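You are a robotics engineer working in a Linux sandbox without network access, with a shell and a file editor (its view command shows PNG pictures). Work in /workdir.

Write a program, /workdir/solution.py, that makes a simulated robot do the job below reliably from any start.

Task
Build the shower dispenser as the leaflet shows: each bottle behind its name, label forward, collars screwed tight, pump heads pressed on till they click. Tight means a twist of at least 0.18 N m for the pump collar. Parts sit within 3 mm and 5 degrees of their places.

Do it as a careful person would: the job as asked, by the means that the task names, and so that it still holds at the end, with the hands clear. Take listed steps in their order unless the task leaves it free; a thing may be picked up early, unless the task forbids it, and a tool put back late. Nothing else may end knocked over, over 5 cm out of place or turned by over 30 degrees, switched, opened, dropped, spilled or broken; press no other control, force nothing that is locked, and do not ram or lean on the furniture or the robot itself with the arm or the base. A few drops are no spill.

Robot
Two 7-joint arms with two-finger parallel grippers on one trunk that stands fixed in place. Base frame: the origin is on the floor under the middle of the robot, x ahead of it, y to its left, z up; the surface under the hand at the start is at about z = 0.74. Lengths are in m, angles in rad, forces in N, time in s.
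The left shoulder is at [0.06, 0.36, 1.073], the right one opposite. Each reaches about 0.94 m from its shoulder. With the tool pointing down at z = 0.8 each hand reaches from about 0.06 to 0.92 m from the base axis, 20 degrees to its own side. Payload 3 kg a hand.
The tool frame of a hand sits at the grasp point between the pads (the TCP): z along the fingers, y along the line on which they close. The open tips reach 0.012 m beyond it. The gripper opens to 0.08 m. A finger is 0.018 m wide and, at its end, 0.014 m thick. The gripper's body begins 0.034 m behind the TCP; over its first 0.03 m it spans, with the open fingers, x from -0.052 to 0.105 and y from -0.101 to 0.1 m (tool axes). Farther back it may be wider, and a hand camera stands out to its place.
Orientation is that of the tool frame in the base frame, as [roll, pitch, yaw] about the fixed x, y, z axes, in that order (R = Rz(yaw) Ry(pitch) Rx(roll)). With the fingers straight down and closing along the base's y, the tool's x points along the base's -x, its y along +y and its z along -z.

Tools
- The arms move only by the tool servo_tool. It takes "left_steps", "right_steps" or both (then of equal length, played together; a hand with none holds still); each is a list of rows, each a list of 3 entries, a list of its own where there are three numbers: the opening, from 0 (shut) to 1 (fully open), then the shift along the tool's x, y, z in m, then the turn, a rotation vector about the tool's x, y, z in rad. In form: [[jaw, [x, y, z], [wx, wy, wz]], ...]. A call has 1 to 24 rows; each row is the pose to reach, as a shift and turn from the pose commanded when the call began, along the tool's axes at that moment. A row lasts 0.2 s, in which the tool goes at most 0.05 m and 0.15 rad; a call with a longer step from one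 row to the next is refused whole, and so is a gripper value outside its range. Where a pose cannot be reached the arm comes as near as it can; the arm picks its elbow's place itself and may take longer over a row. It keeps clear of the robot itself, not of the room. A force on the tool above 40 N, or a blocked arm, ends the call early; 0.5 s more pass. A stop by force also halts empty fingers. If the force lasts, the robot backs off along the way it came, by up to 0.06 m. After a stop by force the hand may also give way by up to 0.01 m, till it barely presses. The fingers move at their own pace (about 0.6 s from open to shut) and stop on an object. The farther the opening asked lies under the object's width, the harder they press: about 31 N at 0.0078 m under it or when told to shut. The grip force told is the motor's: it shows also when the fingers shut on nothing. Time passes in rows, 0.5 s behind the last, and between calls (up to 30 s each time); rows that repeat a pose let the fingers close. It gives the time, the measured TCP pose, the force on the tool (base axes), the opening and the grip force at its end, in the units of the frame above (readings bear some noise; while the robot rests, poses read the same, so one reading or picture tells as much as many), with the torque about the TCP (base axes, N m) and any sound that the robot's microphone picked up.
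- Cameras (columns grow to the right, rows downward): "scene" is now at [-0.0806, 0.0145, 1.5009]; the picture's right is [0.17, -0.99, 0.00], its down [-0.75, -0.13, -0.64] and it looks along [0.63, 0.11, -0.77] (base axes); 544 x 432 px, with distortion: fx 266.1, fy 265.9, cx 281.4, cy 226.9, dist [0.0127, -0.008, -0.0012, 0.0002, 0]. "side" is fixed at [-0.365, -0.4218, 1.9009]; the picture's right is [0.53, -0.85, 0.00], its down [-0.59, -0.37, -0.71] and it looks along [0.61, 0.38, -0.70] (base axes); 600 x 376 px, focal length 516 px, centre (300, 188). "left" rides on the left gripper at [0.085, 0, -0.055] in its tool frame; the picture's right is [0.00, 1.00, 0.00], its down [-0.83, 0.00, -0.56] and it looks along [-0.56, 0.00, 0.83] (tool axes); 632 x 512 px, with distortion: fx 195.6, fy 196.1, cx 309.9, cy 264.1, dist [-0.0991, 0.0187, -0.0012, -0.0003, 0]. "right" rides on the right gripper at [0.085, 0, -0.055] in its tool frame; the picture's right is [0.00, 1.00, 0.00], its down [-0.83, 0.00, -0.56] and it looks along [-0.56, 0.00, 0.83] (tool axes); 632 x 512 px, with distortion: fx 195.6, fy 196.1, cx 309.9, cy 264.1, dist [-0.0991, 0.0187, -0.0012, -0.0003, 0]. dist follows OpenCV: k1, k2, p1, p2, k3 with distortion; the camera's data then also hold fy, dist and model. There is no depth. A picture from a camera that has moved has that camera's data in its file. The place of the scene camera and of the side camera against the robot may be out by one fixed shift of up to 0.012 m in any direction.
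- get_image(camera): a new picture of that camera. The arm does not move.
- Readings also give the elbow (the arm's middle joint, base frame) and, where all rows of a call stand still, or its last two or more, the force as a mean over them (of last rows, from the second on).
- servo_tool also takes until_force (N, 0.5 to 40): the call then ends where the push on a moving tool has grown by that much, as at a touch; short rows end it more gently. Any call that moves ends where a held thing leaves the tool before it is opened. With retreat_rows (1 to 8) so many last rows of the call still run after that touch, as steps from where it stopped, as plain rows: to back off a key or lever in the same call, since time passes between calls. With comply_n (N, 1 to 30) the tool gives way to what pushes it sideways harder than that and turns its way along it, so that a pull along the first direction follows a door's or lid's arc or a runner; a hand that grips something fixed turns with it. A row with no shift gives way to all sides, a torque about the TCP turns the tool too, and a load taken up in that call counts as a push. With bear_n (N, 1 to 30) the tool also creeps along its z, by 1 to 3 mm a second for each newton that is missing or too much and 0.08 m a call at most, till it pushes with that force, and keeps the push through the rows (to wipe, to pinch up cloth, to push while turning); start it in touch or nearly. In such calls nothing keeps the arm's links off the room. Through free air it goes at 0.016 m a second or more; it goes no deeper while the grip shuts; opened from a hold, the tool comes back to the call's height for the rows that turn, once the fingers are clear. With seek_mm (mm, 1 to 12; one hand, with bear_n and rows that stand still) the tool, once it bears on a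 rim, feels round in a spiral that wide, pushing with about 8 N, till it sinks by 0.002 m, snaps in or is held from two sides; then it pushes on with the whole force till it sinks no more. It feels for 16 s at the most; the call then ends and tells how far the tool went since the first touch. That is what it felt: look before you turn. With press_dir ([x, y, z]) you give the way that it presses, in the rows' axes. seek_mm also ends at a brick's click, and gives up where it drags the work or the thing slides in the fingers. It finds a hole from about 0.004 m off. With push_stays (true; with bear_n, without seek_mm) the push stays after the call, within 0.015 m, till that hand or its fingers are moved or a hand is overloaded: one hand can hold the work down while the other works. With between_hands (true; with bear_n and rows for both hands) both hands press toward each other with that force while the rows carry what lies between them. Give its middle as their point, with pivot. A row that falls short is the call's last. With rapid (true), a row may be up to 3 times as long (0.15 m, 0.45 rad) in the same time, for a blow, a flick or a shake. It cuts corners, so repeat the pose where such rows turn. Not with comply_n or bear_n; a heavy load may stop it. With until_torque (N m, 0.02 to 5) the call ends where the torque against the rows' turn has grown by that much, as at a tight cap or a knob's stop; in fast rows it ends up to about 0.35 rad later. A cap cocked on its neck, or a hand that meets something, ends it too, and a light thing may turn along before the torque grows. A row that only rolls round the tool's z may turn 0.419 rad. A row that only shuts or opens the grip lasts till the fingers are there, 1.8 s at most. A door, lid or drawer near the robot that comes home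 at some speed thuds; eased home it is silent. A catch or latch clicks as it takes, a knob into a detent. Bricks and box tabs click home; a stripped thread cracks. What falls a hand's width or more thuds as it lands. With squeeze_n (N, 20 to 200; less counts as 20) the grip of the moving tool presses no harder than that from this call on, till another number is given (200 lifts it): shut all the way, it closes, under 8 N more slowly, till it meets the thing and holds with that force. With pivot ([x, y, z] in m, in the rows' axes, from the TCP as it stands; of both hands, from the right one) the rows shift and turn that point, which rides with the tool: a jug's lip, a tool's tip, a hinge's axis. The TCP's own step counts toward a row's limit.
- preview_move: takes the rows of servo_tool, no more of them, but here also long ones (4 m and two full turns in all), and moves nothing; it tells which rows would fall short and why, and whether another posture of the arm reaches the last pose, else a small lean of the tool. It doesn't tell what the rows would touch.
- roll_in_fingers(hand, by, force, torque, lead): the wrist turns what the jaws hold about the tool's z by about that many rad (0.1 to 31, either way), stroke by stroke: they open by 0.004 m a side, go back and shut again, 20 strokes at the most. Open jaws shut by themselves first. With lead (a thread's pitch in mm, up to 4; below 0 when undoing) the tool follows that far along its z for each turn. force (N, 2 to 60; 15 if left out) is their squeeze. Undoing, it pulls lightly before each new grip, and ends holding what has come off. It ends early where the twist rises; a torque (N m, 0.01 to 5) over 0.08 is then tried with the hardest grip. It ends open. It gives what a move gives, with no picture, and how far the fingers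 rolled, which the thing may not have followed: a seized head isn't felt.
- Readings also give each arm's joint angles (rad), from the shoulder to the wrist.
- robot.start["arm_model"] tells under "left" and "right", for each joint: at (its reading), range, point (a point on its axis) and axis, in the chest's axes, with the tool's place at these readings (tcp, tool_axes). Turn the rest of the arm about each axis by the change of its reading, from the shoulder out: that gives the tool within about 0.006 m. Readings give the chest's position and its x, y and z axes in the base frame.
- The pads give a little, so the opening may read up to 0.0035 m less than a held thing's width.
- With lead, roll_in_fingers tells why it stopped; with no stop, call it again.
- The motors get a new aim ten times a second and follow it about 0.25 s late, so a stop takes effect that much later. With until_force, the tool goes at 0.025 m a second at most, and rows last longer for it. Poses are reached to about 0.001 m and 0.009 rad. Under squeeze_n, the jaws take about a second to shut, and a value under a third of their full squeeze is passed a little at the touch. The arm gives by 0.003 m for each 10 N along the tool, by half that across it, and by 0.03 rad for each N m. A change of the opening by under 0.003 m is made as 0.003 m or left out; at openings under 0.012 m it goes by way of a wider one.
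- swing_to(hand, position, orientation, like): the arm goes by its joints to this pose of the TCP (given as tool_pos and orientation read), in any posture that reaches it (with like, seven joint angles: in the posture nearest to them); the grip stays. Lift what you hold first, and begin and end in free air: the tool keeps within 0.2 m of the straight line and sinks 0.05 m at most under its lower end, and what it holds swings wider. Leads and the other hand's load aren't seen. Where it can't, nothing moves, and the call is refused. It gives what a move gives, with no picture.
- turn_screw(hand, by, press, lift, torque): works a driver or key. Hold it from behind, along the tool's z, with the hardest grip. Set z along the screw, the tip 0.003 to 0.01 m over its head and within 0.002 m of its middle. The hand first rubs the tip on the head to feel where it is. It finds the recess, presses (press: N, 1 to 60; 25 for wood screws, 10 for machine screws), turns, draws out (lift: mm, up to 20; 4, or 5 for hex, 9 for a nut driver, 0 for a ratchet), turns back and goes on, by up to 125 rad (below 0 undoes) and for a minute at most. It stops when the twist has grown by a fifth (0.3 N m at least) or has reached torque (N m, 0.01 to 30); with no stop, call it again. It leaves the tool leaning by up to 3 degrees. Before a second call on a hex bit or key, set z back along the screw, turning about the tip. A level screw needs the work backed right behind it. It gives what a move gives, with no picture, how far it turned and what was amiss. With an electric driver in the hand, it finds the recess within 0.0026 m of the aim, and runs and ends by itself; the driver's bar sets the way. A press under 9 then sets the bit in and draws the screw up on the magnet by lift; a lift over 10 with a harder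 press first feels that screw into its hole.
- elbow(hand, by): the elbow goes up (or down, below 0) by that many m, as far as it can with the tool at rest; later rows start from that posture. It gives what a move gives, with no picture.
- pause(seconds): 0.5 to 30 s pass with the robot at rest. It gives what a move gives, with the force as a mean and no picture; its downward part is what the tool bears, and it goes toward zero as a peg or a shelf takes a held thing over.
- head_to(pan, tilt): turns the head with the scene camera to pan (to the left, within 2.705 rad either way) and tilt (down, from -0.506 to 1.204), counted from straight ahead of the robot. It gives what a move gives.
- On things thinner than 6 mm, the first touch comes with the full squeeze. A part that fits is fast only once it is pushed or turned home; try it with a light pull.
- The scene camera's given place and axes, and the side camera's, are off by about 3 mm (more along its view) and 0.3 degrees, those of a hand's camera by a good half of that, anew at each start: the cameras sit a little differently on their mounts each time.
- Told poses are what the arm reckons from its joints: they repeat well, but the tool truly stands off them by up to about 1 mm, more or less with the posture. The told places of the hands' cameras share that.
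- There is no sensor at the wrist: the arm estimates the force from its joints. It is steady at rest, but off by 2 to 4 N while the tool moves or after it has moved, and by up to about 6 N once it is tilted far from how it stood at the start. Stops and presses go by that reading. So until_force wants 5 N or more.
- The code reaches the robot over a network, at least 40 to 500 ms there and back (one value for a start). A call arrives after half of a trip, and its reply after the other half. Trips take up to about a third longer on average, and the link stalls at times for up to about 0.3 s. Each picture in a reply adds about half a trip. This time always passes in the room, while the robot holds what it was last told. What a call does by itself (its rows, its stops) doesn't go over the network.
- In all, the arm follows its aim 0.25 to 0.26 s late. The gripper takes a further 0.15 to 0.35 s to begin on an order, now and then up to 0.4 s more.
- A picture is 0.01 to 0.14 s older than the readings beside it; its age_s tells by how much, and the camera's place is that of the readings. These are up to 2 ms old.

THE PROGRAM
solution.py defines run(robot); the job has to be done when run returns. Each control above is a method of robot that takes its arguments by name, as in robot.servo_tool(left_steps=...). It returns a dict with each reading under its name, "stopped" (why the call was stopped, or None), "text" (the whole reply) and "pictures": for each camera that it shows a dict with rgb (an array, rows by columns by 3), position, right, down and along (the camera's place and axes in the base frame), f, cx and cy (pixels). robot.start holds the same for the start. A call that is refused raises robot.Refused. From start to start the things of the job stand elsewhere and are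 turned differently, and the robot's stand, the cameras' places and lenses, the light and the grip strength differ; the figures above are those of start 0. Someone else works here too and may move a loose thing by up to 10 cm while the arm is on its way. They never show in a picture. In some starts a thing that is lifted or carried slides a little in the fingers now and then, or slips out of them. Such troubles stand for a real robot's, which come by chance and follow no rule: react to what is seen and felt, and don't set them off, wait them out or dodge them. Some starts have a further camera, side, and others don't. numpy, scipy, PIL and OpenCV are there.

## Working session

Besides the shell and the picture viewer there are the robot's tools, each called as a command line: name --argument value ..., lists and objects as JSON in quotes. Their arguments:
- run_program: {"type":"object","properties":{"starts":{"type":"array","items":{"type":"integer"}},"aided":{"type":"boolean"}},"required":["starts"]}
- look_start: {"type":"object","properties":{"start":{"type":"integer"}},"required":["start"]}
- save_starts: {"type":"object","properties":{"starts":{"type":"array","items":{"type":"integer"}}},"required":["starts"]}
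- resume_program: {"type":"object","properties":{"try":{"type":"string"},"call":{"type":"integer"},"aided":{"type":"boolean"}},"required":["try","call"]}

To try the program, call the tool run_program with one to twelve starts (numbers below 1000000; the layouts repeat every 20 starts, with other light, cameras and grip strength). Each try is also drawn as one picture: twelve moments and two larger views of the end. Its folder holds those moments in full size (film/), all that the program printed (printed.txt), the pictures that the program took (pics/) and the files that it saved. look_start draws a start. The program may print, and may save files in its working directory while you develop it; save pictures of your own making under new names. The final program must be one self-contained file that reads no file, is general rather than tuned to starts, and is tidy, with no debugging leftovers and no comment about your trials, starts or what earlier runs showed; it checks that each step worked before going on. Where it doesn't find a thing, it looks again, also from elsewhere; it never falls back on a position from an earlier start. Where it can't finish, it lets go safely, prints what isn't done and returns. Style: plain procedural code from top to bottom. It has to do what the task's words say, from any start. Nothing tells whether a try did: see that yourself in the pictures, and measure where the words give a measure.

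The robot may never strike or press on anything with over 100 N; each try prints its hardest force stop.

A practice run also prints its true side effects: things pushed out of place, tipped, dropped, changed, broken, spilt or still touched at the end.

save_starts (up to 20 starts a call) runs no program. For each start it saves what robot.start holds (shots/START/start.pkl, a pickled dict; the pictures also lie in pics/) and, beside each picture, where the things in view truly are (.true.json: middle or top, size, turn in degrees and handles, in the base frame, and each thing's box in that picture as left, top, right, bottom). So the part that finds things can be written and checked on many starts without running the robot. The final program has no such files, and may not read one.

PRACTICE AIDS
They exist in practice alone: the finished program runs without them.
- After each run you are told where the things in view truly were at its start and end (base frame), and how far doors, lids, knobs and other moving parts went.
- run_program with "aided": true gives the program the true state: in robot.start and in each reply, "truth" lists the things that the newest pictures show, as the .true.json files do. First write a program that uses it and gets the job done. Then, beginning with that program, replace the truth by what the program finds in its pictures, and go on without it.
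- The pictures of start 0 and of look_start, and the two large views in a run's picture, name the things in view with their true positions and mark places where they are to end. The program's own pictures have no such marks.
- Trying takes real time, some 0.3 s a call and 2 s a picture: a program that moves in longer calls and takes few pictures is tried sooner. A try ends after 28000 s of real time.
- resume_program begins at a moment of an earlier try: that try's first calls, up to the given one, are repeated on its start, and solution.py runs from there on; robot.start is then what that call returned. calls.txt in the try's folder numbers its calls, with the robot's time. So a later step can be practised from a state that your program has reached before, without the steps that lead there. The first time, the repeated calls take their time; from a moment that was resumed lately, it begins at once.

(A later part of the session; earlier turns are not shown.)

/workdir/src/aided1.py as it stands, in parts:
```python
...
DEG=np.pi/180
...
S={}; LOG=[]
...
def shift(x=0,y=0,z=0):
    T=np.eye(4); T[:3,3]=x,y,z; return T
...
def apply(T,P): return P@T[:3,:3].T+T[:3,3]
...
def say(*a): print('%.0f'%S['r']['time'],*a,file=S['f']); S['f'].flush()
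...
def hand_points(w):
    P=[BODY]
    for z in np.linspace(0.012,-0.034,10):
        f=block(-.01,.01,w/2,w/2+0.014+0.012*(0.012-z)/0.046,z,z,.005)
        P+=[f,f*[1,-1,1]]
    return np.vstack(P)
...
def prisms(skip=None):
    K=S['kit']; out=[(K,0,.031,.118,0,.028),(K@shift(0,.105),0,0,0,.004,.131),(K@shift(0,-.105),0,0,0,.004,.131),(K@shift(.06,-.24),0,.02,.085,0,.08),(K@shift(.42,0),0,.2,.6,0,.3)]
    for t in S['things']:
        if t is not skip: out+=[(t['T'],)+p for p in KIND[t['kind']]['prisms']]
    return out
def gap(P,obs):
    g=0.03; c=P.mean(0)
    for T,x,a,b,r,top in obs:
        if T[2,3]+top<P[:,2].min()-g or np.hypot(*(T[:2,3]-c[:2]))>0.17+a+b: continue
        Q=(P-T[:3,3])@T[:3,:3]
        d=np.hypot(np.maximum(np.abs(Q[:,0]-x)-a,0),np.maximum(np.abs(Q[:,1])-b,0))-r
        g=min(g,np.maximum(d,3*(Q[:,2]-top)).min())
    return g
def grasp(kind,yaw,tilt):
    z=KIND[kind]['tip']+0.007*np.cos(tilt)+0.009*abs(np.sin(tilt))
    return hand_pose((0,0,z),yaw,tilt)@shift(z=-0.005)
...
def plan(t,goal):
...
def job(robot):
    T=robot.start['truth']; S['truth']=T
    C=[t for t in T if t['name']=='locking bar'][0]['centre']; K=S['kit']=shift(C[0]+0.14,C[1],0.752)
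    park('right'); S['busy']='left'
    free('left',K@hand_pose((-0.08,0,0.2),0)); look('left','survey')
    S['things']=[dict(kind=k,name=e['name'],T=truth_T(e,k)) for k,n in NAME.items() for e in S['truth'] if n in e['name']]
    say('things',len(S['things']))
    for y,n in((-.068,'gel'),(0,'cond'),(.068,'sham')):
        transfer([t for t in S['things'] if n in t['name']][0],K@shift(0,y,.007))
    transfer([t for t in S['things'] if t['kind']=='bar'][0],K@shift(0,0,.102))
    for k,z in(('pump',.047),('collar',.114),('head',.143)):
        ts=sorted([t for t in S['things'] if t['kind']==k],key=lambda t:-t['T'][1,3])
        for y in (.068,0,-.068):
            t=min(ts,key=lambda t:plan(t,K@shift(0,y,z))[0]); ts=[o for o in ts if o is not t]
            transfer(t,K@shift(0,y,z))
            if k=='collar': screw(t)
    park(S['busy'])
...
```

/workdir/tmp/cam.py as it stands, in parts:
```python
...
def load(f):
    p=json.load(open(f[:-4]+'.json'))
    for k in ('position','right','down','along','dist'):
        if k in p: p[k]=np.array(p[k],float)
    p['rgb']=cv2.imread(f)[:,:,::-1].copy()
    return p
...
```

```bash
cd /workdir; cat > tmp/t2.py <<'E'
import sys; sys.path.insert(0,'src')
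from aided1 import *
K=S['kit']=shift(0.66,0.1,0.752)
S['things']=[dict(kind='bottle',T=K@shift(0,y,.007)) for y in(-.068,0,.068)]+[dict(kind='pump',T=K@shift(0,y,.047)) for y in(-.068,0,.068)]+[dict(kind='bar',T=K@shift(0,0,.102))]+[dict(kind='head',T=K@shift(-.1155,y,0)) for y in(-.175,-.241,-.307)]
obs=prisms()
for xy in((-.03,-.175),(-.022,-.157),(-.005,-.16),(0,-.175),(0,-.24),(0.06,-0.07),(0.055,-0.135),(-0.06,-0.05)):
    res=[]
    for off in (0,-.02,.02):
      for tilt in range(-50,61,10):
        for y in range(-70,200,10):
            P=K@shift(*xy)@grasp('collar',y*DEG,tilt*DEG)@shift(0,off)
            Q=apply(P,hand_points(0.05 if off==0 else 0.08))
            if Q[:,2].min()<0.7525: continue
            res.append((round(gap(Q,obs)*1000,1),tilt,y,off))
    res.sort(reverse=True)
    print(xy,[r for r in res if r[3]==0 and abs(r[1])<=20][:2],[r for r in res if r[3]==0][:4],[r for r in res if r[3]!=0 and abs(r[1])<=30][:3])
E
python tmp/t2.py; python - <<'E'
import json,glob
for s in (16,19,14,2,17):
    th={}
    for f in glob.glob(f'/workdir/shots/{s}/pics/*.true.json'):
        for e in json.load(open(f))['things']: th[(e['name'],tuple(e['centre']))]=e
    C=[t for t in th.values() if t['name']=='locking bar'][0]['centre']
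    print(s,[(e['name'][5:],round(e['centre'][0]-C[0]-.14,3),round(e['centre'][1]-C[1],3)) for e in th.values() if e['name'] in('pump collar','pump head')])
E
```

```text
(-0.03, -0.175) [(np.float64(16.0), -20, 20, 0), (np.float64(12.8), -10, 20, 0)] [(np.float64(16.0), -20, 20, 0), (np.float64(13.9), 30, 190, 0), (np.float64(12.8), -10, 20, 0), (np.float64(10.5), 20, 190, 0)] [(np.float64(18.9), -20, 20, -0.02), (np.float64(18.3), 30, 190, 0.02), (np.float64(11.7), -10, 20, -0.02)]
(-0.022, -0.157) [(np.float64(0.3), -20, 30, 0), (np.float64(0.0), 20, 190, 0)] [(np.float64(0.3), -20, 30, 0), (np.float64(0.0), 50, 170, 0), (np.float64(0.0), 50, -20, 0), (np.float64(0.0), 50, -30, 0)] [(np.float64(1.7), -30, 20, -0.02), (np.float64(0.5), 30, 190, 0.02), (np.float64(0.4), -20, 20, -0.02)]
(-0.005, -0.16) [(np.float64(0.0), 20, -20, 0), (np.float64(0.0), 20, -30, 0)] [(np.float64(0.0), 50, 190, 0), (np.float64(0.0), 50, 180, 0), (np.float64(0.0), 50, -10, 0), (np.float64(0.0), 50, -20, 0)] [(np.float64(0.0), 30, 190, 0.02), (np.float64(0.0), 30, 190, -0.02), (np.float64(0.0), 30, -20, 0.02)]
(0, -0.175) [(np.float64(0.0), 20, -20, 0), (np.float64(0.0), 20, -30, 0)] [(np.float64(5.4), 50, 190, 0), (np.float64(0.0), 50, 180, 0), (np.float64(0.0), 50, 0, 0), (np.float64(0.0), 50, -10, 0)] [(np.float64(0.0), 30, 190, 0.02), (np.float64(0.0), 30, 180, 0.02), (np.float64(0.0), 30, 170, 0.02)]
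(0, -0.24) [(np.float64(11.6), 20, 190, 0), (np.float64(11.6), 20, 180, 0)] [(np.float64(21.3), 40, 190, 0), (np.float64(19.4), 30, 190, 0), (np.float64(18.0), 40, 180, 0), (np.float64(18.0), 30, 180, 0)] [(np.float64(27.8), 30, 180, 0.02), (np.float64(22.1), 30, 170, 0.02), (np.float64(15.2), 30, 190, 0.02)]
(0.06, -0.07) [(np.float64(0.0), 20, -30, 0), (np.float64(0.0), 20, -70, 0)] [(np.float64(0.0), 50, 40, 0), (np.float64(0.0), 50, 30, 0), (np.float64(0.0), 50, 20, 0), (np.float64(0.0), 50, 10, 0)] [(np.float64(2.1), -30, 190, -0.02), (np.float64(1.0), -20, 180, -0.02), (np.float64(1.0), -30, 180, -0.02)]
(0.055, -0.135) [(np.float64(0.0), 20, 20, 0), (np.float64(0.0), 20, 10, 0)] [(np.float64(0.0), 50, 40, 0), (np.float64(0.0), 50, 30, 0), (np.float64(0.0), 50, 20, 0), (np.float64(0.0), 50, 10, 0)] [(np.float64(0.0), 30, 20, 0.02), (np.float64(0.0), 30, 20, -0.02), (np.float64(0.0), 30, 10, 0.02)]
(-0.06, -0.05) [(np.float64(7.0), -20, 0, 0), (np.float64(4.5), -20, 10, 0)] [(np.float64(16.8), -30, 0, 0), (np.float64(13.0), 50, 180, 0), (np.float64(10.6), 50, 190, 0), (np.float64(10.6), 50, 170, 0)] [(np.float64(16.8), -30, 0, 0.02), (np.float64(16.8), -30, 0, -0.02), (np.float64(11.1), -30, 10, 0.02)]
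16 [('collar', -0.022, -0.157), ('head', -0.118, -0.166), ('collar', -0.03, -0.241), ('head', -0.124, -0.241), ('collar', -0.03, -0.307), ('head', -0.124, -0.307)]
19 [('collar', -0.024, -0.193), ('head', -0.124, -0.175), ('collar', -0.03, -0.241), ('head', -0.124, -0.241), ('collar', -0.03, -0.307), ('head', -0.124, -0.307)]
14 [('collar', -0.035, -0.191), ('head', -0.124, -0.175), ('collar', -0.03, -0.241), ('head', -0.095, -0.229), ('collar', -0.035, -0.314), ('head', -0.124, -0.307)]
2 [('collar', -0.03, -0.175), ('head', -0.124, -0.175), ('collar', -0.021, -0.234), ('head', -0.124, -0.241), ('collar', -0.021, -0.324), ('head', -0.124, -0.307)]
17 [('collar', -0.048, -0.191), ('head', -0.124, -0.175), ('collar', -0.03, -0.241), ('head', -0.125, -0.243), ('collar', -0.03, -0.307), ('head', -0.124, -0.307)]
```

```bash
cd /workdir; python - <<'E'
s=open('src/aided1.py').read()
s=s.replace("""            t=min(ts,key=lambda t:plan(t,K@shift(0,y,z))[0]); ts=[o for o in ts if o is not t]
""","""            t=min(ts,key=lambda t:plan(t,K@shift(0,y,z))[0]); ts=[o for o in ts if o is not t]
            if len(plan(t,K@shift(0,y,z)))==1: say('NO PLAN',k,y); continue
""")
open('src/aided1.py','w').write(s)
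E
cp src/aided1.py solution.py
```

```text
(no output)
```

run_program --starts '[21,22,23,25,26,27]' --aided true

```text
start 21: the program ran to its end; ended at 260 s after 212 calls; force stops 0; side effects: sd collar1 is still touched; picture: runs/012_start21/film.png
truly, at the start (base frame, m): locking bar middle [0.47, 0.15, 0.764], turned -90.0 degrees; square shampoo bottle middle [0.57, 0.4, 0.81], turned -90.0 degrees; dispenser pump middle [0.67, -0.03, 0.808], turned -90.0 degrees; square conditioner bottle middle [0.67, 0.33, 0.81], turned -90.0 degrees; dispenser pump middle [0.67, -0.09, 0.808], turned -90.0 degrees; square shower gel bottle middle [0.67, 0.44, 0.81], turned -90.0 degrees; dispenser pump middle [0.67, -0.15, 0.808], turned -90.0 degrees; pump collar middle [0.58, -0.025, 0.759], turned -90.0 degrees; pump head middle [0.486, -0.025, 0.761], turned -90.0 degrees; pump collar middle [0.58, -0.091, 0.759], turned -90.0 degrees; pump head middle [0.486, -0.091, 0.761], turned -90.0 degrees; pump collar middle [0.58, -0.157, 0.759], turned -90.0 degrees; pump head middle [0.48, -0.169, 0.761], turned -95.0 degrees; letter box door of flat 5 middle [0.712, -0.446, 1.132], turned to 0.0 degrees (shut 0.0, open 88.0); letter flap of flat 7 middle [0.712, -0.446, 1.04], turned to -0.0 degrees (shut 0.0, open 80.0); letter box door of flat 7 middle [0.712, -0.446, 1.007], turned to 0.0 degrees (shut 0.0, open 88.0)
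truly, at the end (base frame, m): locking bar middle [0.609, 0.15, 0.858], turned -90.0 degrees; square shampoo bottle middle [0.61, 0.218, 0.817], turned -92.0 degrees; dispenser pump middle [0.609, 0.15, 0.851], turned -94.0 degrees; square conditioner bottle middle [0.61, 0.15, 0.817], turned -91.0 degrees; dispenser pump middle [0.609, 0.218, 0.851], turned -95.0 degrees; square shower gel bottle middle [0.61, 0.081, 0.817], turned -90.0 degrees; dispenser pump middle [0.61, 0.082, 0.851], turned -90.0 degrees; pump collar middle [0.58, -0.025, 0.759], turned -90.0 degrees; pump head middle [0.486, -0.025, 0.761], turned -90.0 degrees; pump collar middle [0.61, 0.15, 0.879], turned -92.0 degrees; pump head middle [0.486, -0.091, 0.761], turned -90.0 degrees; pump collar middle [0.61, 0.218, 0.873], turned -98.0 degrees; pump head middle [0.48, -0.169, 0.761], turned -95.0 degrees; dispenser caddy middle [0.61, 0.15, 0.817], turned -90.0 degrees; grey work board middle [0.58, 0.15, 0.786], turned -90.0 degrees; shower dispenser leaflet middle [0.959, 0.245, 0.873], turned -71.0 degrees
truly, parts that move: letter box door of flat 5 turns from 0 (shut) to 88 (open) degrees: 0 at the start, 0 to 0 on the way, 0 at the end; letter flap of flat 7 turns from 0 (shut) to 80 (open) degrees: -0 at the start, -0 to -0 on the way, -0 at the end; letter box door of flat 7 turns from 0 (shut) to 88 (open) degrees: 0 at the start, 0 to 0 on the way, 0 at the end; letter flap of flat 8 turns from 0 (shut) to 80 (open) degrees: -0 at the start, -0 to -0 on the way, -0 at the end; letter box door of flat 8 turns from 0 (shut) to 88 (open) degrees: 0 at the start, 0 to 0 on the way, 0 at the end; letter box door of flat 6 turns from 0 (shut) to 88 (open) degrees: 0 at the start, 0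 to 0 on the way, 0 at the end; letter box lock of flat 7 turns from 0 (shut) to 90 (open) degrees: 0 at the start, 0 to 0 on the way, 0 at the end
failed the rows must be a list of 1 to 24 entries

start 22: the program ran to its end; ended at 273 s after 222 calls; force stops 0; side effects: sd collar1 is still touched; picture: runs/012_start22/film.png
truly, at the start (base frame, m): locking bar middle [0.62, 0.05, 0.764], turned -90.0 degrees; square shampoo bottle middle [0.72, 0.3, 0.81], turned -90.0 degrees; dispenser pump middle [0.82, -0.13, 0.808], turned -90.0 degrees; square conditioner bottle middle [0.82, 0.23, 0.81], turned -90.0 degrees; dispenser pump middle [0.82, -0.19, 0.808], turned -90.0 degrees; square shower gel bottle middle [0.832, 0.355, 0.81], turned 2.0 degrees; dispenser pump middle [0.82, -0.25, 0.808], turned -90.0 degrees; pump collar middle [0.73, -0.125, 0.759], turned -90.0 degrees; pump head middle [0.636, -0.125, 0.761], turned -90.0 degrees; pump collar middle [0.739, -0.184, 0.759], turned -84.0 degrees; pump head middle [0.636, -0.191, 0.761], turned -90.0 degrees; pump collar middle [0.739, -0.274, 0.759], turned -63.0 degrees; pump head middle [0.636, -0.257, 0.761], turned -90.0 degrees; letter box door of flat 8 middle [0.592, -0.546, 1.007], turned to 0.0 degrees (shut 0.0, open 88.0); letter flap of flat 8 middle [0.592, -0.546, 1.04], turned to -0.0 degrees (shut 0.0, open 80.0); letter box lock of flat 8 middle [0.492, -0.56, 0.99], turned to 0.0 degrees (shut 0.0, open 90.0)
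truly, at the end (base frame, m): locking bar middle [0.76, 0.05, 0.858], turned -90.0 degrees; square shampoo bottle middle [0.76, 0.119, 0.817], turned -90.0 degrees; square conditioner bottle middle [0.76, 0.05, 0.817], turned -89.0 degrees; dispenser pump middle [0.759, -0.018, 0.851], turned -90.0 degrees; square shower gel bottle middle [0.76, -0.018, 0.817], turned -91.0 degrees; dispenser pump middle [0.761, 0.049, 0.851], turned -83.0 degrees; pump collar middle [0.73, -0.125, 0.759], turned -90.0 degrees; pump head middle [0.636, -0.125, 0.761], turned -90.0 degrees; pump collar middle [0.76, 0.05, 0.879], turned -34.0 degrees; pump head middle [0.636, -0.191, 0.761], turned -90.0 degrees; pump collar middle [0.76, 0.119, 0.873], turned -63.0 degrees; pump head middle [0.636, -0.257, 0.761], turned -90.0 degrees; dispenser caddy middle [0.76, 0.05, 0.817], turned -90.0 degrees; grey work board middle [0.73, 0.05, 0.786], turned -90.0 degrees; letter flap of flat 8 middle [0.592, -0.546, 1.04], turned to -0.0 degrees (shut 0.0, open 80.0); letter box door of flat 8 middle [0.592, -0.546, 1.007], turned to 0.0 degrees (shut 0.0, open 88.0)
truly, parts that move: letter box door of flat 8 turns from 0 (shut) to 88 (open) degrees: 0 at the start, 0 to 0 on the way, 0 at the end; letter flap of flat 8 turns from 0 (shut) to 80 (open) degrees: -0 at the start, -0 to -0 on the way, -0 at the end; letter box lock of flat 8 turns from 0 (shut) to 90 (open) degrees: 0 at the start, 0 to 0 on the way, 0 at the end; letter box door of flat 6 turns from 0 (shut) to 88 (open) degrees: 0 at the start, 0 to 0 on the way, 0 at the end; letter box door of flat 5 turns from 0 (shut) to 88 (open) degrees: 0 at the start, 0 to 0 on the way, 0 at the end; letter flap of flat 5 turns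 from 0 (shut) to 80 (open) degrees: -0 at the start, -0 to -0 on the way, -0 at the end; letter box door of flat 7 turns from 0 (shut) to 88 (open) degrees: 0 at the start, 0 to 0 on the way, 0 at the end
failed the rows must be a list of 1 to 24 entries

start 23: the program ran to its end; ended at 257 s after 211 calls; force stops 0; side effects: sd collar1 is still touched; picture: runs/012_start23/film.png
truly, at the start (base frame, m): locking bar middle [0.57, 0.0, 0.764], turned -90.0 degrees; square shampoo bottle middle [0.665, 0.237, 0.81], turned -69.0 degrees; dispenser pump middle [0.77, -0.18, 0.808], turned -90.0 degrees; square conditioner bottle middle [0.77, 0.18, 0.81], turned -90.0 degrees; dispenser pump middle [0.77, -0.24, 0.808], turned -90.0 degrees; square shower gel bottle middle [0.77, 0.29, 0.81], turned -90.0 degrees; dispenser pump middle [0.77, -0.3, 0.808], turned -90.0 degrees; pump collar middle [0.68, -0.175, 0.759], turned -90.0 degrees; pump head middle [0.586, -0.175, 0.761], turned -90.0 degrees; pump collar middle [0.68, -0.241, 0.759], turned -90.0 degrees; pump head middle [0.586, -0.241, 0.761], turned -90.0 degrees; pump collar middle [0.68, -0.307, 0.759], turned -90.0 degrees; pump head middle [0.586, -0.307, 0.761], turned -90.0 degrees; letter flap of flat 8 middle [0.542, -0.596, 1.04], turned to -0.0 degrees (shut 0.0, open 80.0); letter box door of flat 8 middle [0.542, -0.596, 1.007], turned to 0.0 degrees (shut 0.0, open 88.0); letter box door of flat 6 middle [0.542, -0.596, 1.132], turned to 0.0 degrees (shut 0.0, open 88.0)
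truly, at the end (base frame, m): locking bar middle [0.71, 0.0, 0.858], turned -90.0 degrees; square shampoo bottle middle [0.71, 0.068, 0.817], turned -92.0 degrees; dispenser pump middle [0.71, 0.068, 0.851], turned -92.0 degrees; square conditioner bottle middle [0.71, 0.0, 0.817], turned -90.0 degrees; dispenser pump middle [0.71, -0.001, 0.851], turned -96.0 degrees; square shower gel bottle middle [0.711, -0.067, 0.817], turned -90.0 degrees; dispenser pump middle [0.71, -0.068, 0.851], turned -91.0 degrees; pump collar middle [0.68, -0.175, 0.759], turned -90.0 degrees; pump head middle [0.586, -0.175, 0.761], turned -90.0 degrees; pump collar middle [0.71, 0.0, 0.879], turned -83.0 degrees; pump head middle [0.586, -0.241, 0.761], turned -90.0 degrees; pump collar middle [0.71, 0.068, 0.873], turned -108.0 degrees; pump head middle [0.586, -0.307, 0.761], turned -90.0 degrees; dispenser caddy middle [0.71, 0.0, 0.817], turned -90.0 degrees; grey work board middle [0.68, 0.0, 0.786], turned -90.0 degrees; shower dispenser leaflet middle [1.015, -0.011, 0.873], turned -87.0 degrees
truly, parts that move: letter flap of flat 8 turns from 0 (shut) to 80 (open) degrees: -0 at the start, -0 to -0 on the way, -0 at the end; letter box door of flat 8 turns from 0 (shut) to 88 (open) degrees: 0 at the start, 0 to 0 on the way, 0 at the end; letter box door of flat 6 turns from 0 (shut) to 88 (open) degrees: 0 at the start, 0 to 0 on the way, 0 at the end; letter flap of flat 6 turns from 0 (shut) to 80 (open) degrees: -0 at the start, -0 to -0 on the way, -0 at the end
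failed the rows must be a list of 1 to 24 entries

start 25: the program ran to its end; ended at 283 s after 212 calls; force stops 0; side effects: sd collar2 is still touched; picture: runs/012_start25/film.png
truly, at the start (base frame, m): locking bar middle [0.47, 0.05, 0.764], turned -90.0 degrees; square shampoo bottle middle [0.57, 0.3, 0.81], turned -90.0 degrees; dispenser pump middle [0.67, -0.13, 0.808], turned -90.0 degrees; square conditioner bottle middle [0.658, 0.238, 0.81], turned 87.0 degrees; dispenser pump middle [0.67, -0.19, 0.808], turned -90.0 degrees; square shower gel bottle middle [0.665, 0.316, 0.81], turned 37.0 degrees; dispenser pump middle [0.67, -0.25, 0.808], turned -90.0 degrees; pump collar middle [0.581, -0.107, 0.759], turned -55.0 degrees; pump head middle [0.486, -0.125, 0.761], turned -90.0 degrees; pump collar middle [0.58, -0.191, 0.759], turned -90.0 degrees; pump head middle [0.486, -0.191, 0.761], turned -90.0 degrees; pump collar middle [0.595, -0.246, 0.759], turned -169.0 degrees; pump head middle [0.486, -0.257, 0.761], turned -90.0 degrees; letter box lock of flat 5 middle [0.612, -0.56, 1.115], turned to 0.0 degrees (shut 0.0, open 90.0); letter box lock of flat 7 middle [0.612, -0.56, 0.99], turned to 0.0 degrees (shut 0.0, open 90.0); letter flap of flat 7 middle [0.712, -0.546, 1.04], turned to -0.0 degrees (shut 0.0, open 80.0)
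truly, at the end (base frame, m): locking bar middle [0.61, 0.051, 0.858], turned -90.0 degrees; square shampoo bottle middle [0.61, 0.118, 0.817], turned -91.0 degrees; dispenser pump middle [0.61, 0.118, 0.851], turned -91.0 degrees; square conditioner bottle middle [0.611, 0.05, 0.817], turned -90.0 degrees; dispenser pump middle [0.611, 0.051, 0.851], turned -82.0 degrees; square shower gel bottle middle [0.61, -0.018, 0.817], turned -89.0 degrees; dispenser pump middle [0.61, -0.019, 0.851], turned -90.0 degrees; pump collar middle [0.581, -0.107, 0.759], turned -55.0 degrees; pump head middle [0.486, -0.125, 0.761], turned -90.0 degrees; pump collar middle [0.61, 0.118, 0.873], turned -40.0 degrees; pump head middle [0.486, -0.191, 0.761], turned -90.0 degrees; pump collar middle [0.611, 0.05, 0.879], turned -168.0 degrees; pump head middle [0.486, -0.257, 0.761], turned -90.0 degrees; dispenser caddy middle [0.61, 0.05, 0.817], turned -90.0 degrees; grey work board middle [0.58, 0.05, 0.786], turned -90.0 degrees; shower dispenser leaflet middle [0.927, -0.05, 0.873], turned -75.0 degrees
truly, parts that move: letter box lock of flat 5 turns from 0 (shut) to 90 (open) degrees: 0 at the start, 0 to 0 on the way, 0 at the end; letter box lock of flat 7 turns from 0 (shut) to 90 (open) degrees: 0 at the start, 0 to 0 on the way, 0 at the end; letter flap of flat 7 turns from 0 (shut) to 80 (open) degrees: -0 at the start, -0 to -0 on the way, -0 at the end; letter flap of flat 8 turns from 0 (shut) to 80 (open) degrees: -0 at the start, -0 to -0 on the way, -0 at the end; letter box door of flat 8 turns from 0 (shut) to 88 (open) degrees: 0 at the start, 0 to 0 on the way, 0 at the end; letter box door of flat 6 turns from 0 (shut) to 88 (open) degrees: 0 at the start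, 0 to 0 on the way, 0 at the end; letter box door of flat 7 turns from 0 (shut) to 88 (open) degrees: 0 at the start, 0 to 0 on the way, 0 at the end
failed the rows must be a list of 1 to 24 entries

start 26: the program ran to its end; ended at 263 s after 211 calls; force stops 0; side effects: sd collar1 is still touched; picture: runs/012_start26/film.png
truly, at the start (base frame, m): locking bar middle [0.47, 0.05, 0.764], turned -90.0 degrees; square shampoo bottle middle [0.57, 0.281, 0.81], turned 150.0 degrees; dispenser pump middle [0.67, -0.13, 0.808], turned -90.0 degrees; square conditioner bottle middle [0.67, 0.23, 0.81], turned -90.0 degrees; dispenser pump middle [0.67, -0.19, 0.808], turned -90.0 degrees; square shower gel bottle middle [0.675, 0.333, 0.81], turned 125.0 degrees; dispenser pump middle [0.67, -0.25, 0.808], turned -90.0 degrees; pump collar middle [0.58, -0.125, 0.759], turned -90.0 degrees; pump head middle [0.486, -0.125, 0.761], turned -90.0 degrees; pump collar middle [0.58, -0.191, 0.759], turned -90.0 degrees; pump head middle [0.486, -0.191, 0.761], turned -90.0 degrees; pump collar middle [0.594, -0.259, 0.759], turned 91.0 degrees; pump head middle [0.479, -0.262, 0.761], turned -155.0 degrees; letter box lock of flat 7 middle [0.612, -0.56, 0.99], turned to 0.0 degrees (shut 0.0, open 90.0); letter box lock of flat 5 middle [0.612, -0.56, 1.115], turned to 0.0 degrees (shut 0.0, open 90.0); letter flap of flat 7 middle [0.712, -0.546, 1.04], turned to -0.0 degrees (shut 0.0, open 80.0)
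truly, at the end (base frame, m): locking bar middle [0.61, 0.05, 0.858], turned -90.0 degrees; square shampoo bottle middle [0.61, 0.118, 0.817], turned -92.0 degrees; dispenser pump middle [0.61, 0.118, 0.851], turned -92.0 degrees; square conditioner bottle middle [0.61, 0.05, 0.817], turned -90.0 degrees; dispenser pump middle [0.61, 0.05, 0.851], turned -90.0 degrees; square shower gel bottle middle [0.61, -0.018, 0.817], turned -89.0 degrees; dispenser pump middle [0.611, -0.018, 0.851], turned -90.0 degrees; pump collar middle [0.58, -0.125, 0.759], turned -90.0 degrees; pump head middle [0.486, -0.125, 0.761], turned -90.0 degrees; pump collar middle [0.61, 0.05, 0.879], turned -90.0 degrees; pump head middle [0.486, -0.191, 0.761], turned -90.0 degrees; pump collar middle [0.61, 0.118, 0.873], turned 91.0 degrees; pump head middle [0.479, -0.262, 0.761], turned -155.0 degrees; dispenser caddy middle [0.61, 0.05, 0.817], turned -90.0 degrees; grey work board middle [0.58, 0.05, 0.786], turned -90.0 degrees; shower dispenser leaflet middle [0.907, 0.127, 0.873], turned -100.0 degrees
truly, parts that move: letter box lock of flat 7 turns from 0 (shut) to 90 (open) degrees: 0 at the start, 0 to 0 on the way, 0 at the end; letter box lock of flat 5 turns from 0 (shut) to 90 (open) degrees: 0 at the start, 0 to 0 on the way, 0 at the end; letter flap of flat 7 turns from 0 (shut) to 80 (open) degrees: -0 at the start, -0 to -0 on the way, -0 at the end; letter flap of flat 8 turns from 0 (shut) to 80 (open) degrees: -0 at the start, -0 to -0 on the way, -0 at the end; letter box door of flat 8 turns from 0 (shut) to 88 (open) degrees: 0 at the start, 0 to 0 on the way, 0 at the end; letter box door of flat 6 turns from 0 (shut) to 88 (open) degrees: 0 at the start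, 0 to 0 on the way, 0 at the end; letter box door of flat 7 turns from 0 (shut) to 88 (open) degrees: 0 at the start, 0 to 0 on the way, 0 at the end
failed the rows must be a list of 1 to 24 entries

start 27: the program ran to its end; ended at 273 s after 212 calls; force stops 0; side effects: sd collar1 is still touched; picture: runs/012_start27/film.png
truly, at the start (base frame, m): locking bar middle [0.52, 0.0, 0.764], turned -90.0 degrees; square shampoo bottle middle [0.62, 0.25, 0.81], turned -90.0 degrees; dispenser pump middle [0.72, -0.18, 0.808], turned -90.0 degrees; square conditioner bottle middle [0.72, 0.18, 0.81], turned -90.0 degrees; dispenser pump middle [0.72, -0.24, 0.808], turned -90.0 degrees; square shower gel bottle middle [0.709, 0.275, 0.81], turned 42.0 degrees; dispenser pump middle [0.72, -0.3, 0.808], turned -90.0 degrees; pump collar middle [0.63, -0.175, 0.759], turned -90.0 degrees; pump head middle [0.536, -0.175, 0.761], turned -90.0 degrees; pump collar middle [0.63, -0.241, 0.759], turned -90.0 degrees; pump head middle [0.536, -0.241, 0.761], turned -90.0 degrees; pump collar middle [0.63, -0.307, 0.759], turned -90.0 degrees; pump head middle [0.537, -0.319, 0.761], turned 11.0 degrees; letter box door of flat 8 middle [0.492, -0.596, 1.007], turned to 0.0 degrees (shut 0.0, open 88.0); letter flap of flat 8 middle [0.492, -0.596, 1.04], turned to -0.0 degrees (shut 0.0, open 80.0); dispenser caddy middle [0.66, 0.0, 0.817], turned -90.0 degrees
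truly, at the end (base frame, m): locking bar middle [0.661, 0.0, 0.858], turned -90.0 degrees; square shampoo bottle middle [0.66, 0.068, 0.817], turned -92.0 degrees; dispenser pump middle [0.66, 0.068, 0.851], turned -92.0 degrees; square conditioner bottle middle [0.66, 0.0, 0.817], turned -89.0 degrees; dispenser pump middle [0.66, 0.0, 0.851], turned -90.0 degrees; square shower gel bottle middle [0.66, -0.068, 0.817], turned -89.0 degrees; dispenser pump middle [0.66, -0.068, 0.851], turned -90.0 degrees; pump collar middle [0.63, -0.175, 0.759], turned -90.0 degrees; pump head middle [0.536, -0.175, 0.761], turned -90.0 degrees; pump collar middle [0.66, 0.0, 0.879], turned -89.0 degrees; pump head middle [0.536, -0.241, 0.761], turned -90.0 degrees; pump collar middle [0.66, 0.068, 0.873], turned -104.0 degrees; pump head middle [0.537, -0.319, 0.761], turned 11.0 degrees; dispenser caddy middle [0.66, 0.0, 0.817], turned -90.0 degrees; grey work board middle [0.63, 0.0, 0.786], turned -90.0 degrees; shower dispenser leaflet middle [1.024, -0.018, 0.873], turned -73.0 degrees
truly, parts that move: letter box door of flat 8 turns from 0 (shut) to 88 (open) degrees: 0 at the start, 0 to 0 on the way, 0 at the end; letter flap of flat 8 turns from 0 (shut) to 80 (open) degrees: -0 at the start, -0 to -0 on the way, -0 at the end; letter box door of flat 6 turns from 0 (shut) to 88 (open) degrees: 0 at the start, 0 to 0 on the way, 0 at the end; letter box door of flat 7 turns from 0 (shut) to 88 (open) degrees: 0 at the start, 0 to 0 on the way, 0 at the end; letter box door of flat 5 turns from 0 (shut) to 88 (open) degrees: 0 at the start, 0 to 0 on the way, 0 at the end; letter flap of flat 5 turns from 0 (shut) to 80 (open) degrees: -0 at the start, -0 to -0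 on the way, -0 at the end
failed the rows must be a list of 1 to 24 entries
```

```bash
cd /workdir; grep -E "SLID|MOVED|LOST|TOUCH|NO PLAN|extra|STOP" runs/012*/log.txt | cut -c1-330; cut -c1-200 runs/012_start25/log.txt | head -100
```

```text
runs/012_start21/log.txt:19    STOP stopped in row 1 (left hand): the force on the tool changed by as much as was asked; the commanded pose now lies on the row's line, as far along as the tool got
runs/012_start21/log.txt:89 SLID pump above d [-0.0984  1.2125 -2.1119] yaw 0 tilt 0 open 0.0109
runs/012_start21/log.txt:90 SLID pump near d [ 0.5776  0.5474 -1.7152] yaw 0 tilt 0 open 0.0109
runs/012_start21/log.txt:150 SLID collar above d [ 0.3688  1.9083 -0.8123] yaw -0 tilt 0 open 0.0323
runs/012_start21/log.txt:188    STOP stopped in row 15 (left hand): the torque grew by the amount asked; the commanded pose is now the measured one
runs/012_start21/log.txt:221    STOP stopped in row 3 (left hand): the torque grew by the amount asked; the commanded pose is now the measured one
runs/012_start22/log.txt:20    STOP stopped in row 1 (left hand): the force on the tool changed by as much as was asked; the commanded pose now lies on the row's line, as far along as the tool got
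runs/012_start22/log.txt:145 MOVED pump collar [ 0.739 -0.274  0.752] ([0.741, -0.256, 0.759], -63.0, 0, [0.752, 0.766])
runs/012_start22/log.txt:149 MOVED pump collar [ 0.741 -0.256  0.752] ([0.742, -0.244, 0.759], -63.0, 0, [0.752, 0.766])
runs/012_start22/log.txt:191    STOP stopped in row 9 (left hand): the torque grew by the amount asked; the commanded pose is now the measured one
runs/012_start22/log.txt:233    STOP stopped in row 11 (left hand): the torque grew by the amount asked; the commanded pose is now the measured one
runs/012_start22/log.txt:256 SLID collar above d [ 2.0926  0.3151 -0.1164] yaw -0 tilt 0 open 0.0329
runs/012_start23/log.txt:19    STOP stopped in row 1 (left hand): the force on the tool changed by as much as was asked; the commanded pose now lies on the row's line, as far along as the tool got
runs/012_start23/log.txt:219    STOP stopped in row 3 (right hand): the torque grew by the amount asked; the commanded pose is now the measured one
runs/012_start25/log.txt:22    STOP stopped in row 1 (left hand): the force on the tool changed by as much as was asked; the commanded pose now lies on the row's line, as far along as the tool got
runs/012_start25/log.txt:241    STOP stopped in row 3 (right hand): the torque grew by the amount asked; the commanded pose is now the measured one
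runs/012_start25/log.txt:262 SLID collar lifted d [-0.1052  0.1164 -2.0167] yaw 0 tilt 0 open 0.0325
runs/012_start25/log.txt:264 SLID collar above d [ 0.0617 -0.3814 -2.3223] yaw 0 tilt 0 open 0.0325
runs/012_start25/log.txt:265 SLID collar near d [ 0.1325  0.5916 -2.4216] yaw 0 tilt 0 open 0.0325
runs/012_start26/log.txt:21    STOP stopped in row 1 (left hand): the force on the tool changed by as much as was asked; the commanded pose now lies on the row's line, as far along as the tool got
runs/012_start26/log.txt:227    STOP stopped in row 2 (right hand): the torque grew by the amount asked; the commanded pose is now the measured one
runs/012_start27/log.txt:22    STOP stopped in row 1 (left hand): the force on the tool changed by as much as was asked; the commanded pose now lies on the row's line, as far along as the tool got
runs/012_start27/log.txt:116 SLID pump lifted d [0.7239 0.4281 1.7005] yaw -0 tilt 0 open 0.0111
runs/012_start27/log.txt:208    STOP stopped in row 11 (right hand): the torque grew by the amount asked; the commanded pose is now the measured one
runs/012_start27/log.txt:233    STOP stopped in row 8 (right hand): the torque grew by the amount asked; the commanded pose is now the measured one
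runs/012_start27/log.txt:253 SLID collar lifted d [-1.0766 -0.1359  1.9982] yaw -0 tilt 0 open 0.0329
runs/012_start27/log.txt:256 SLID collar above d [-2.1005 -0.1353  0.9004] yaw -0 tilt 0 open 0.0329
3 things 13
3 PLAN square shower gel bottle left 1.0 [0, 230, 230] cpu 0.1
13 grip 0.0256 25.9
14 ok bottle lifted d [-0.0317  0.9117 -0.2992] yaw 0 tilt 0 open 0.0256
18 ok bottle above d [ 0.5662  0.0081 -0.2008] yaw 1 tilt 0 open 0.0256
20 ok bottle near d [-0.2443  0.285  -1.1997] yaw 1 tilt 0 open 0.0256
20    err [-0.2 -0.2  1.2]
22    STOP stopped in row 1 (left hand): the force on the tool changed by as much as was asked; the commanded pose now lies on the row's line, as far along as the tool got
22 down True dz 0.4 [-0.2, -1.4, -0.8]
25    at ([0.61, -0.018, 0.817], -89.0, 0, [0.759, 0.875]) goal [ 0.61  -0.018  0.759]
25 PLAN square conditioner bottle left 1.5 [0, 180, 180] cpu 0.1
35 grip 0.026 25.8
37 ok bottle lifted d [ 0.205  -0.2617  0.8003] yaw 0 tilt 0 open 0.026
42 ok bottle above d [-0.5351 -0.4902  0.3023] yaw -0 tilt 0 open 0.026
44 ok bottle near d [-0.6374  0.126  -0.4987] yaw -0 tilt 0 open 0.026
44    err [ 0.2 -0.3 -0.5]
46 down True dz -0.4 [1.0, -0.5, 0.6]
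49    at ([0.611, 0.05, 0.817], -90.0, 0, [0.759, 0.875]) goal [0.61  0.05  0.759]
49 PLAN square shampoo bottle left 0.1 [0, 300, 300] cpu 0.0
59 grip 0.026 25.9
61 ok bottle lifted d [-0.7595 -0.2974  0.2012] yaw -0 tilt 0 open 0.026
63 ok bottle above d [-0.747   0.1935  0.2021] yaw -0 tilt 0 open 0.026
64 ok bottle near d [-0.9518  0.4735 -0.8958] yaw -0 tilt 0 open 0.026
64    err [ 0.2 -0.4 -0.1]
66 down True dz -0.1 [1.6, -1.0, -0.1]
69    at ([0.61, 0.118, 0.817], -90.0, 0, [0.759, 0.875]) goal [0.61  0.118 0.759]
69 PLAN locking bar right 2.0 [0, 90, 90] cpu 0.0
81 grip 0.0398 26.2
83 ok bar lifted d [0.6251 0.3853 0.2014] yaw -0 tilt 0 open 0.0398
84 ok bar above d [-0.3875  0.3711 -0.4022] yaw -0 tilt 0 open 0.0398
85 ok bar near d [-0.3887 -0.0135 -0.1006] yaw -0 tilt 0 open 0.0398
85    err [0.4 0.  0.1]
88 down True dz -0.1 [2.8, -0.8, 1.0]
91    at ([0.61, 0.05, 0.858], -90.0, 0, [0.854, 0.862]) goal [0.61  0.05  0.854]
91 PLAN dispenser pump right 2.5 [0, 70, 70] cpu 0.2
100 grip 0.0111 25.9
101 ok pump lifted d [ 0.3251  0.6217 -0.0991] yaw 0 tilt 0 open 0.0111
104 ok pump above d [ 0.3834  0.2484 -0.2024] yaw 0 tilt 0 open 0.0111
105 ok pump near d [ 0.2277 -0.459  -0.8014] yaw 0 tilt 0 open 0.0111
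105    err [-0.6  0.4  0.8]
109 down True dz -0.1 [1.4, -1.0, 0.5]
112    at ([0.61, 0.118, 0.851], -90.0, 0, [0.799, 0.903]) goal [0.61  0.118 0.799]
112 PLAN dispenser pump right 2.5 [0, 80, 80] cpu 0.2
121 grip 0.0112 25.7
123 ok pump lifted d [ 0.3892  0.0052 -0.0008] yaw 0 tilt 0 open 0.0112
125 ok pump above d [ 0.2084  0.4369 -0.4003] yaw -0 tilt 0 open 0.0112
126 ok pump near d [ 0.4284  0.3863 -0.6036] yaw -0 tilt 0 open 0.0112
126    err [-0.8  0.4  0.6]
130 down True dz -0.1 [3.3, -2.1, -0.7]
133    at ([0.61, 0.05, 0.851], -90.0, 0, [0.799, 0.903]) goal [0.61  0.05  0.799]
133 PLAN dispenser pump right 2.5 [0, 60, 60] cpu 0.2
142 grip 0.0112 25.5
145 ok pump lifted d [ 0.2609  0.0414 -0.3012] yaw -0 tilt 0 open 0.0112
147 ok pump above d [-0.1115 -0.6104 -0.4984] yaw -0 tilt 0 open 0.0112
148 ok pump near d [0.5414 0.1238 0.0968] yaw -0 tilt 0 open 0.0112
148    err [-0.8 -0.5 -0.1]
153 down True dz 0.1 [1.3, -0.9, 1.2]
155    at ([0.61, -0.018, 0.851], -90.0, 0, [0.799, 0.903]) goal [ 0.61  -0.018  0.799]
155 PLAN pump collar right 4.0 [0, 340, 40] cpu 0.4
167 grip 0.0324 25.6
168 ok collar lifted d [-0.2714 -0.4013 -0.0005] yaw -0 tilt 1 open 0.0324
171 ok collar above d [-0.5509 -0.5833 -0.7029] yaw -0 tilt 0 open 0.0325
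172 ok collar near d [ 0.0528 -0.4688 -0.6023] yaw -0 tilt 0 open 0.0325
172    err [-0.5  0.2  0.6]
174 down True dz 7.4 [2.5, -1.5, -2.1]
177    at ([0.61, 0.119, 0.879], -33.0, 0, [0.872, 0.886]) goal [0.61  0.118 0.866]
177 SCREW right 30.99360852837276 150.99360852837276
188   stroke False 120 tz 0.07 0.04 [1.1, 0.3, -1.9] 0.0328 25.4
197   stroke False 240 tz 0.01 -0.03 [3.1, -1.4, 0.1] 0.0328 26.0
207   stroke False 360 tz -0.02 0.0 [1.2, 0.2, -0.6] 0.0328 25.7
217   stroke False 480 tz 0.02 -0.04 [1.5, 1.2, -0.6] 0.0328 25.8
225   stroke False 600 tz 0.11 -0.01 [0.8, -1.0, -1.2] 0.0329 25.8
235   stroke False 721 tz -0.02 0.12 [3.5, -0.2, -1.0] 0.0329 25.3
241    STOP stopped in row 3 (right hand): the torque grew by the amount asked; the commanded pose is now the measured one
241   stroke True 730 tz -0.15 -0.05 [1.6, -0.4, 0.4] 0.0328 25.4
242      more 139.6 -0.05
243      more 137.8 0.15
243      more 136.2 0.26
244      more 134.2 0.23
245      more 132.1 0.17
246      open 0.01
247    at ([0.61, 0.118, 0.873], -40.0, 0, [0.866, 0.88])
247 PLAN pump collar right 2.9 [-10, 80, 0] cpu 0.3
260 grip 0.0325 26.0
262 SLID collar lifted d [-0.1052  0.1164 -2.0167] yaw 0 tilt 0 open 0.0325
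264 SLID collar above d [ 0.0617 -0.3814 -2.3223] yaw 0 tilt 0 open 0.0325
265 SLID collar near d [ 0.1325  0.5916 -2.4216] yaw 0 tilt 0 open 0.0325
265    err [-0.6318  0.      1.4195]
267 down True dz 8.9 [1.8, -0.8, -3.8]
270    at ([0.61, 0.051, 0.879], -168.0, 0, [0.872, 0.886]) goal [0.61  0.05  0.866]
270 SCREW right -38.29714496983686 201.7028550301631
Traceback (most recent call last):
  File "solution.py", line 248, in run
    try: job(robot); print('done')
         ~~~^^^^^^^
  File "solution.py", line 243, in job
    if k=='collar': screw(t)
                    ~~~~~^^^
  File "solution.py", line 217, in screw
    st=servo(h,[hand_pose(p+drop(total+(hi-lo)*(i+1)/n),hi-(hi-lo)*(i+1)/n) for i in range(n)],until_torque=0.25)
```

```bash
cd /workdir; for s in 21 22 23 25 26 27; do echo == $s; grep -m1 grip runs/012_start$s/log.txt; grep -E "SCREW|stroke True|more|  open" runs/012_start$s/log.txt | cut -c1-110 | tr '\n' ';' | sed 's/  */ /g'; echo; grep -B1 -m1 SCREW runs/012_start$s/log.txt | head -1;  grep -A1 "  open" runs/012_start$s/log.txt | tail -1; done; sed -n 143,152p runs/012_start22/log.txt; python - <<'E'
import pickle,numpy as np
L=pickle.load(open('runs/012_start22/log.pkl','rb'))
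on=False
for e in L:
    if 'call' in e:
        t=e['r']['time']
        if 160<t<200: print('call',t,e['r']['right_tool_pos'])
    elif 160<e['time']<200: print(e['tag'],e['time'],[(x['centre'],x['yaw']) for x in e['truth'] if 'collar' in x['name']])
E
```

```text
== 21
11 grip 0.0258 31.1
155 SCREW left -149.47659518653703 -29.476595186537025;188 stroke True 360 tz -0.13 0.11 [0.8, -1.1, 0.6] 0.033 30.9;221 stroke True 729 tz -0.3 -0.07 [0.3, 1.6, -0.4] 0.0326 30.5;222 more -39.3 -0.06;223 more -41.2 0.03;223 more -42.8 0.06;224 more -44.9 0.11;225 more -47.1 0.12;226 open -0.06;248 SCREW right -32.16107948822636 207.8389205117736;
155    at ([0.61, 0.218, 0.879], -90.0, 0, [0.872, 0.886]) goal [0.61  0.218 0.866]
227    at ([0.61, 0.218, 0.873], -98.0, 0, [0.866, 0.88])
== 22
12 grip 0.0254 29.7
168 SCREW left -149.07099881113646 -29.070998811136466;191 stroke True 174 tz -0.21 0.05 [0.3, 0.7, -0.1] 0.0321 29.9;233 stroke True 731 tz -0.17 -0.22 [0.6, 0.0, -0.1] 0.032 30.1;234 more -106.9 -0.11;235 more -108.3 0.29;236 more -110.0 0.36;236 more -111.9 0.45;237 more -114.1 0.46;238 open -0.02;261 SCREW left -188.88649992163474 51.11350007836524;
168    at ([0.76, 0.119, 0.879], -50.0, 0, [0.872, 0.886]) goal [0.76  0.118 0.866]
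239    at ([0.76, 0.119, 0.873], -63.0, 0, [0.866, 0.88])
== 23
12 grip 0.0254 37.2
156 SCREW right 28.3633666931257 148.3633666931257;219 stroke True 730 tz -0.06 -0.14 [-0.3, -0.1, -0.9] 0.0329 36.9;220 more 137.2 -0.06;220 more 135.6 0.18;221 more 134.1 0.32;222 more 132.0 0.28;223 more 130.0 0.31;224 open -0.04;246 SCREW right -46.020292302071205 193.97970769792877;
156    at ([0.71, 0.069, 0.879], -96.0, 0, [0.872, 0.886]) goal [0.71  0.068 0.866]
225    at ([0.71, 0.068, 0.873], -108.0, 0, [0.866, 0.88])
== 25
13 grip 0.0256 25.9
177 SCREW right 30.99360852837276 150.99360852837276;241 stroke True 730 tz -0.15 -0.05 [1.6, -0.4, 0.4] 0.0328 25.4;242 more 139.6 -0.05;243 more 137.8 0.15;243 more 136.2 0.26;244 more 134.2 0.23;245 more 132.1 0.17;246 open 0.01;270 SCREW right -38.29714496983686 201.7028550301631;
177    at ([0.61, 0.119, 0.879], -33.0, 0, [0.872, 0.886]) goal [0.61  0.118 0.866]
247    at ([0.61, 0.118, 0.873], -40.0, 0, [0.866, 0.88])
== 26
11 grip 0.0255 41.5
167 SCREW right 30.99360852837276 150.99360852837276;227 stroke True 725 tz -0.19 -0.12 [1.0, 0.6, 0.6] 0.0318 42.3;228 more 143.7 -0.13;229 more 142.3 0.15;230 more 140.3 0.04;230 more 138.3 0.05;231 more 136.6 0.25;232 open -0.17;255 SCREW right -38.29714496983686 201.7028550301631;
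167    at ([0.61, 0.118, 0.879], 98.0, 0, [0.872, 0.886]) goal [0.61  0.118 0.866]
233    at ([0.61, 0.118, 0.873], 91.0, 0, [0.866, 0.88])
== 27
12 grip 0.0255 37.2
170 SCREW right 30.501529039980163 150.50152903998014;208 stroke True 438 tz -0.15 0.05 [0.5, 0.2, 1.8] 0.0329 37.1;233 stroke True 729 tz -0.04 -0.12 [0.4, 1.9, 1.0] 0.0318 37.6;233 more 97.8 -0.03;234 more 95.8 0.01;235 more 94.5 0.44;236 more 92.6 0.53;237 more 90.8 0.62;238 open 0.07;261 SCREW right -44.036243467926475 195.96375653207352;
170    at ([0.66, 0.068, 0.879], -90.0, 0, [0.872, 0.886]) goal [0.66  0.068 0.866]
239    at ([0.66, 0.068, 0.873], -104.0, 0, [0.866, 0.88])
call 162.2 [0.7583, 0.1157, 0.9469]
collar above 162.2 [([0.73, -0.125, 0.759], -90.0), ([0.739, -0.184, 0.759], -84.0), ([0.759, 0.118, 0.936], -50.0)]
call 163.2 [0.7588, 0.1161, 0.9173]
collar near 163.2 [([0.73, -0.125, 0.759], -90.0), ([0.739, -0.184, 0.759], -84.0), ([0.759, 0.119, 0.907], -50.0)]
call 165.4 [0.7597, 0.1165, 0.8917]
collar set 165.4 [([0.73, -0.125, 0.759], -90.0), ([0.739, -0.184, 0.759], -84.0), ([0.76, 0.119, 0.882], -50.0)]
call 166.7 [0.7585, 0.1165, 0.8923]
call 167.6 [0.758, 0.116, 0.9421]
collar left 167.6 [([0.73, -0.125, 0.759], -90.0), ([0.739, -0.184, 0.759], -84.0), ([0.76, 0.119, 0.879], -50.0)]
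call 169.1 [0.7579, 0.1162, 1.0522]
call 172.4 [0.6097, -0.2296, 1.0526]
call 174.6 [0.6095, -0.2293, 1.0529]
call 175.3 [0.6094, -0.2293, 1.0528]
screw hover 175.3 [([0.73, -0.125, 0.759], -90.0), ([0.739, -0.184, 0.759], -84.0), ([0.76, 0.119, 0.879], -50.0)]
call 177.6 [0.6096, -0.2295, 1.0528]
call 179.2 [0.6097, -0.2295, 1.0527]
call 182.8 [0.6097, -0.2294, 1.0527]
call 183.9 [0.6097, -0.2295, 1.0527]
call 185.7 [0.6096, -0.2295, 1.0527]
call 187.3 [0.6097, -0.2294, 1.0527]
call 190.7 [0.6097, -0.2294, 1.0527]
call 191.8 [0.6097, -0.2294, 1.0527]
call 193.0 [0.6097, -0.2293, 1.0527]
call 194.7 [0.6097, -0.2294, 1.0527]
call 198.4 [0.6095, -0.2294, 1.0528]
call 199.6 [0.6097, -0.2294, 1.0527]
```

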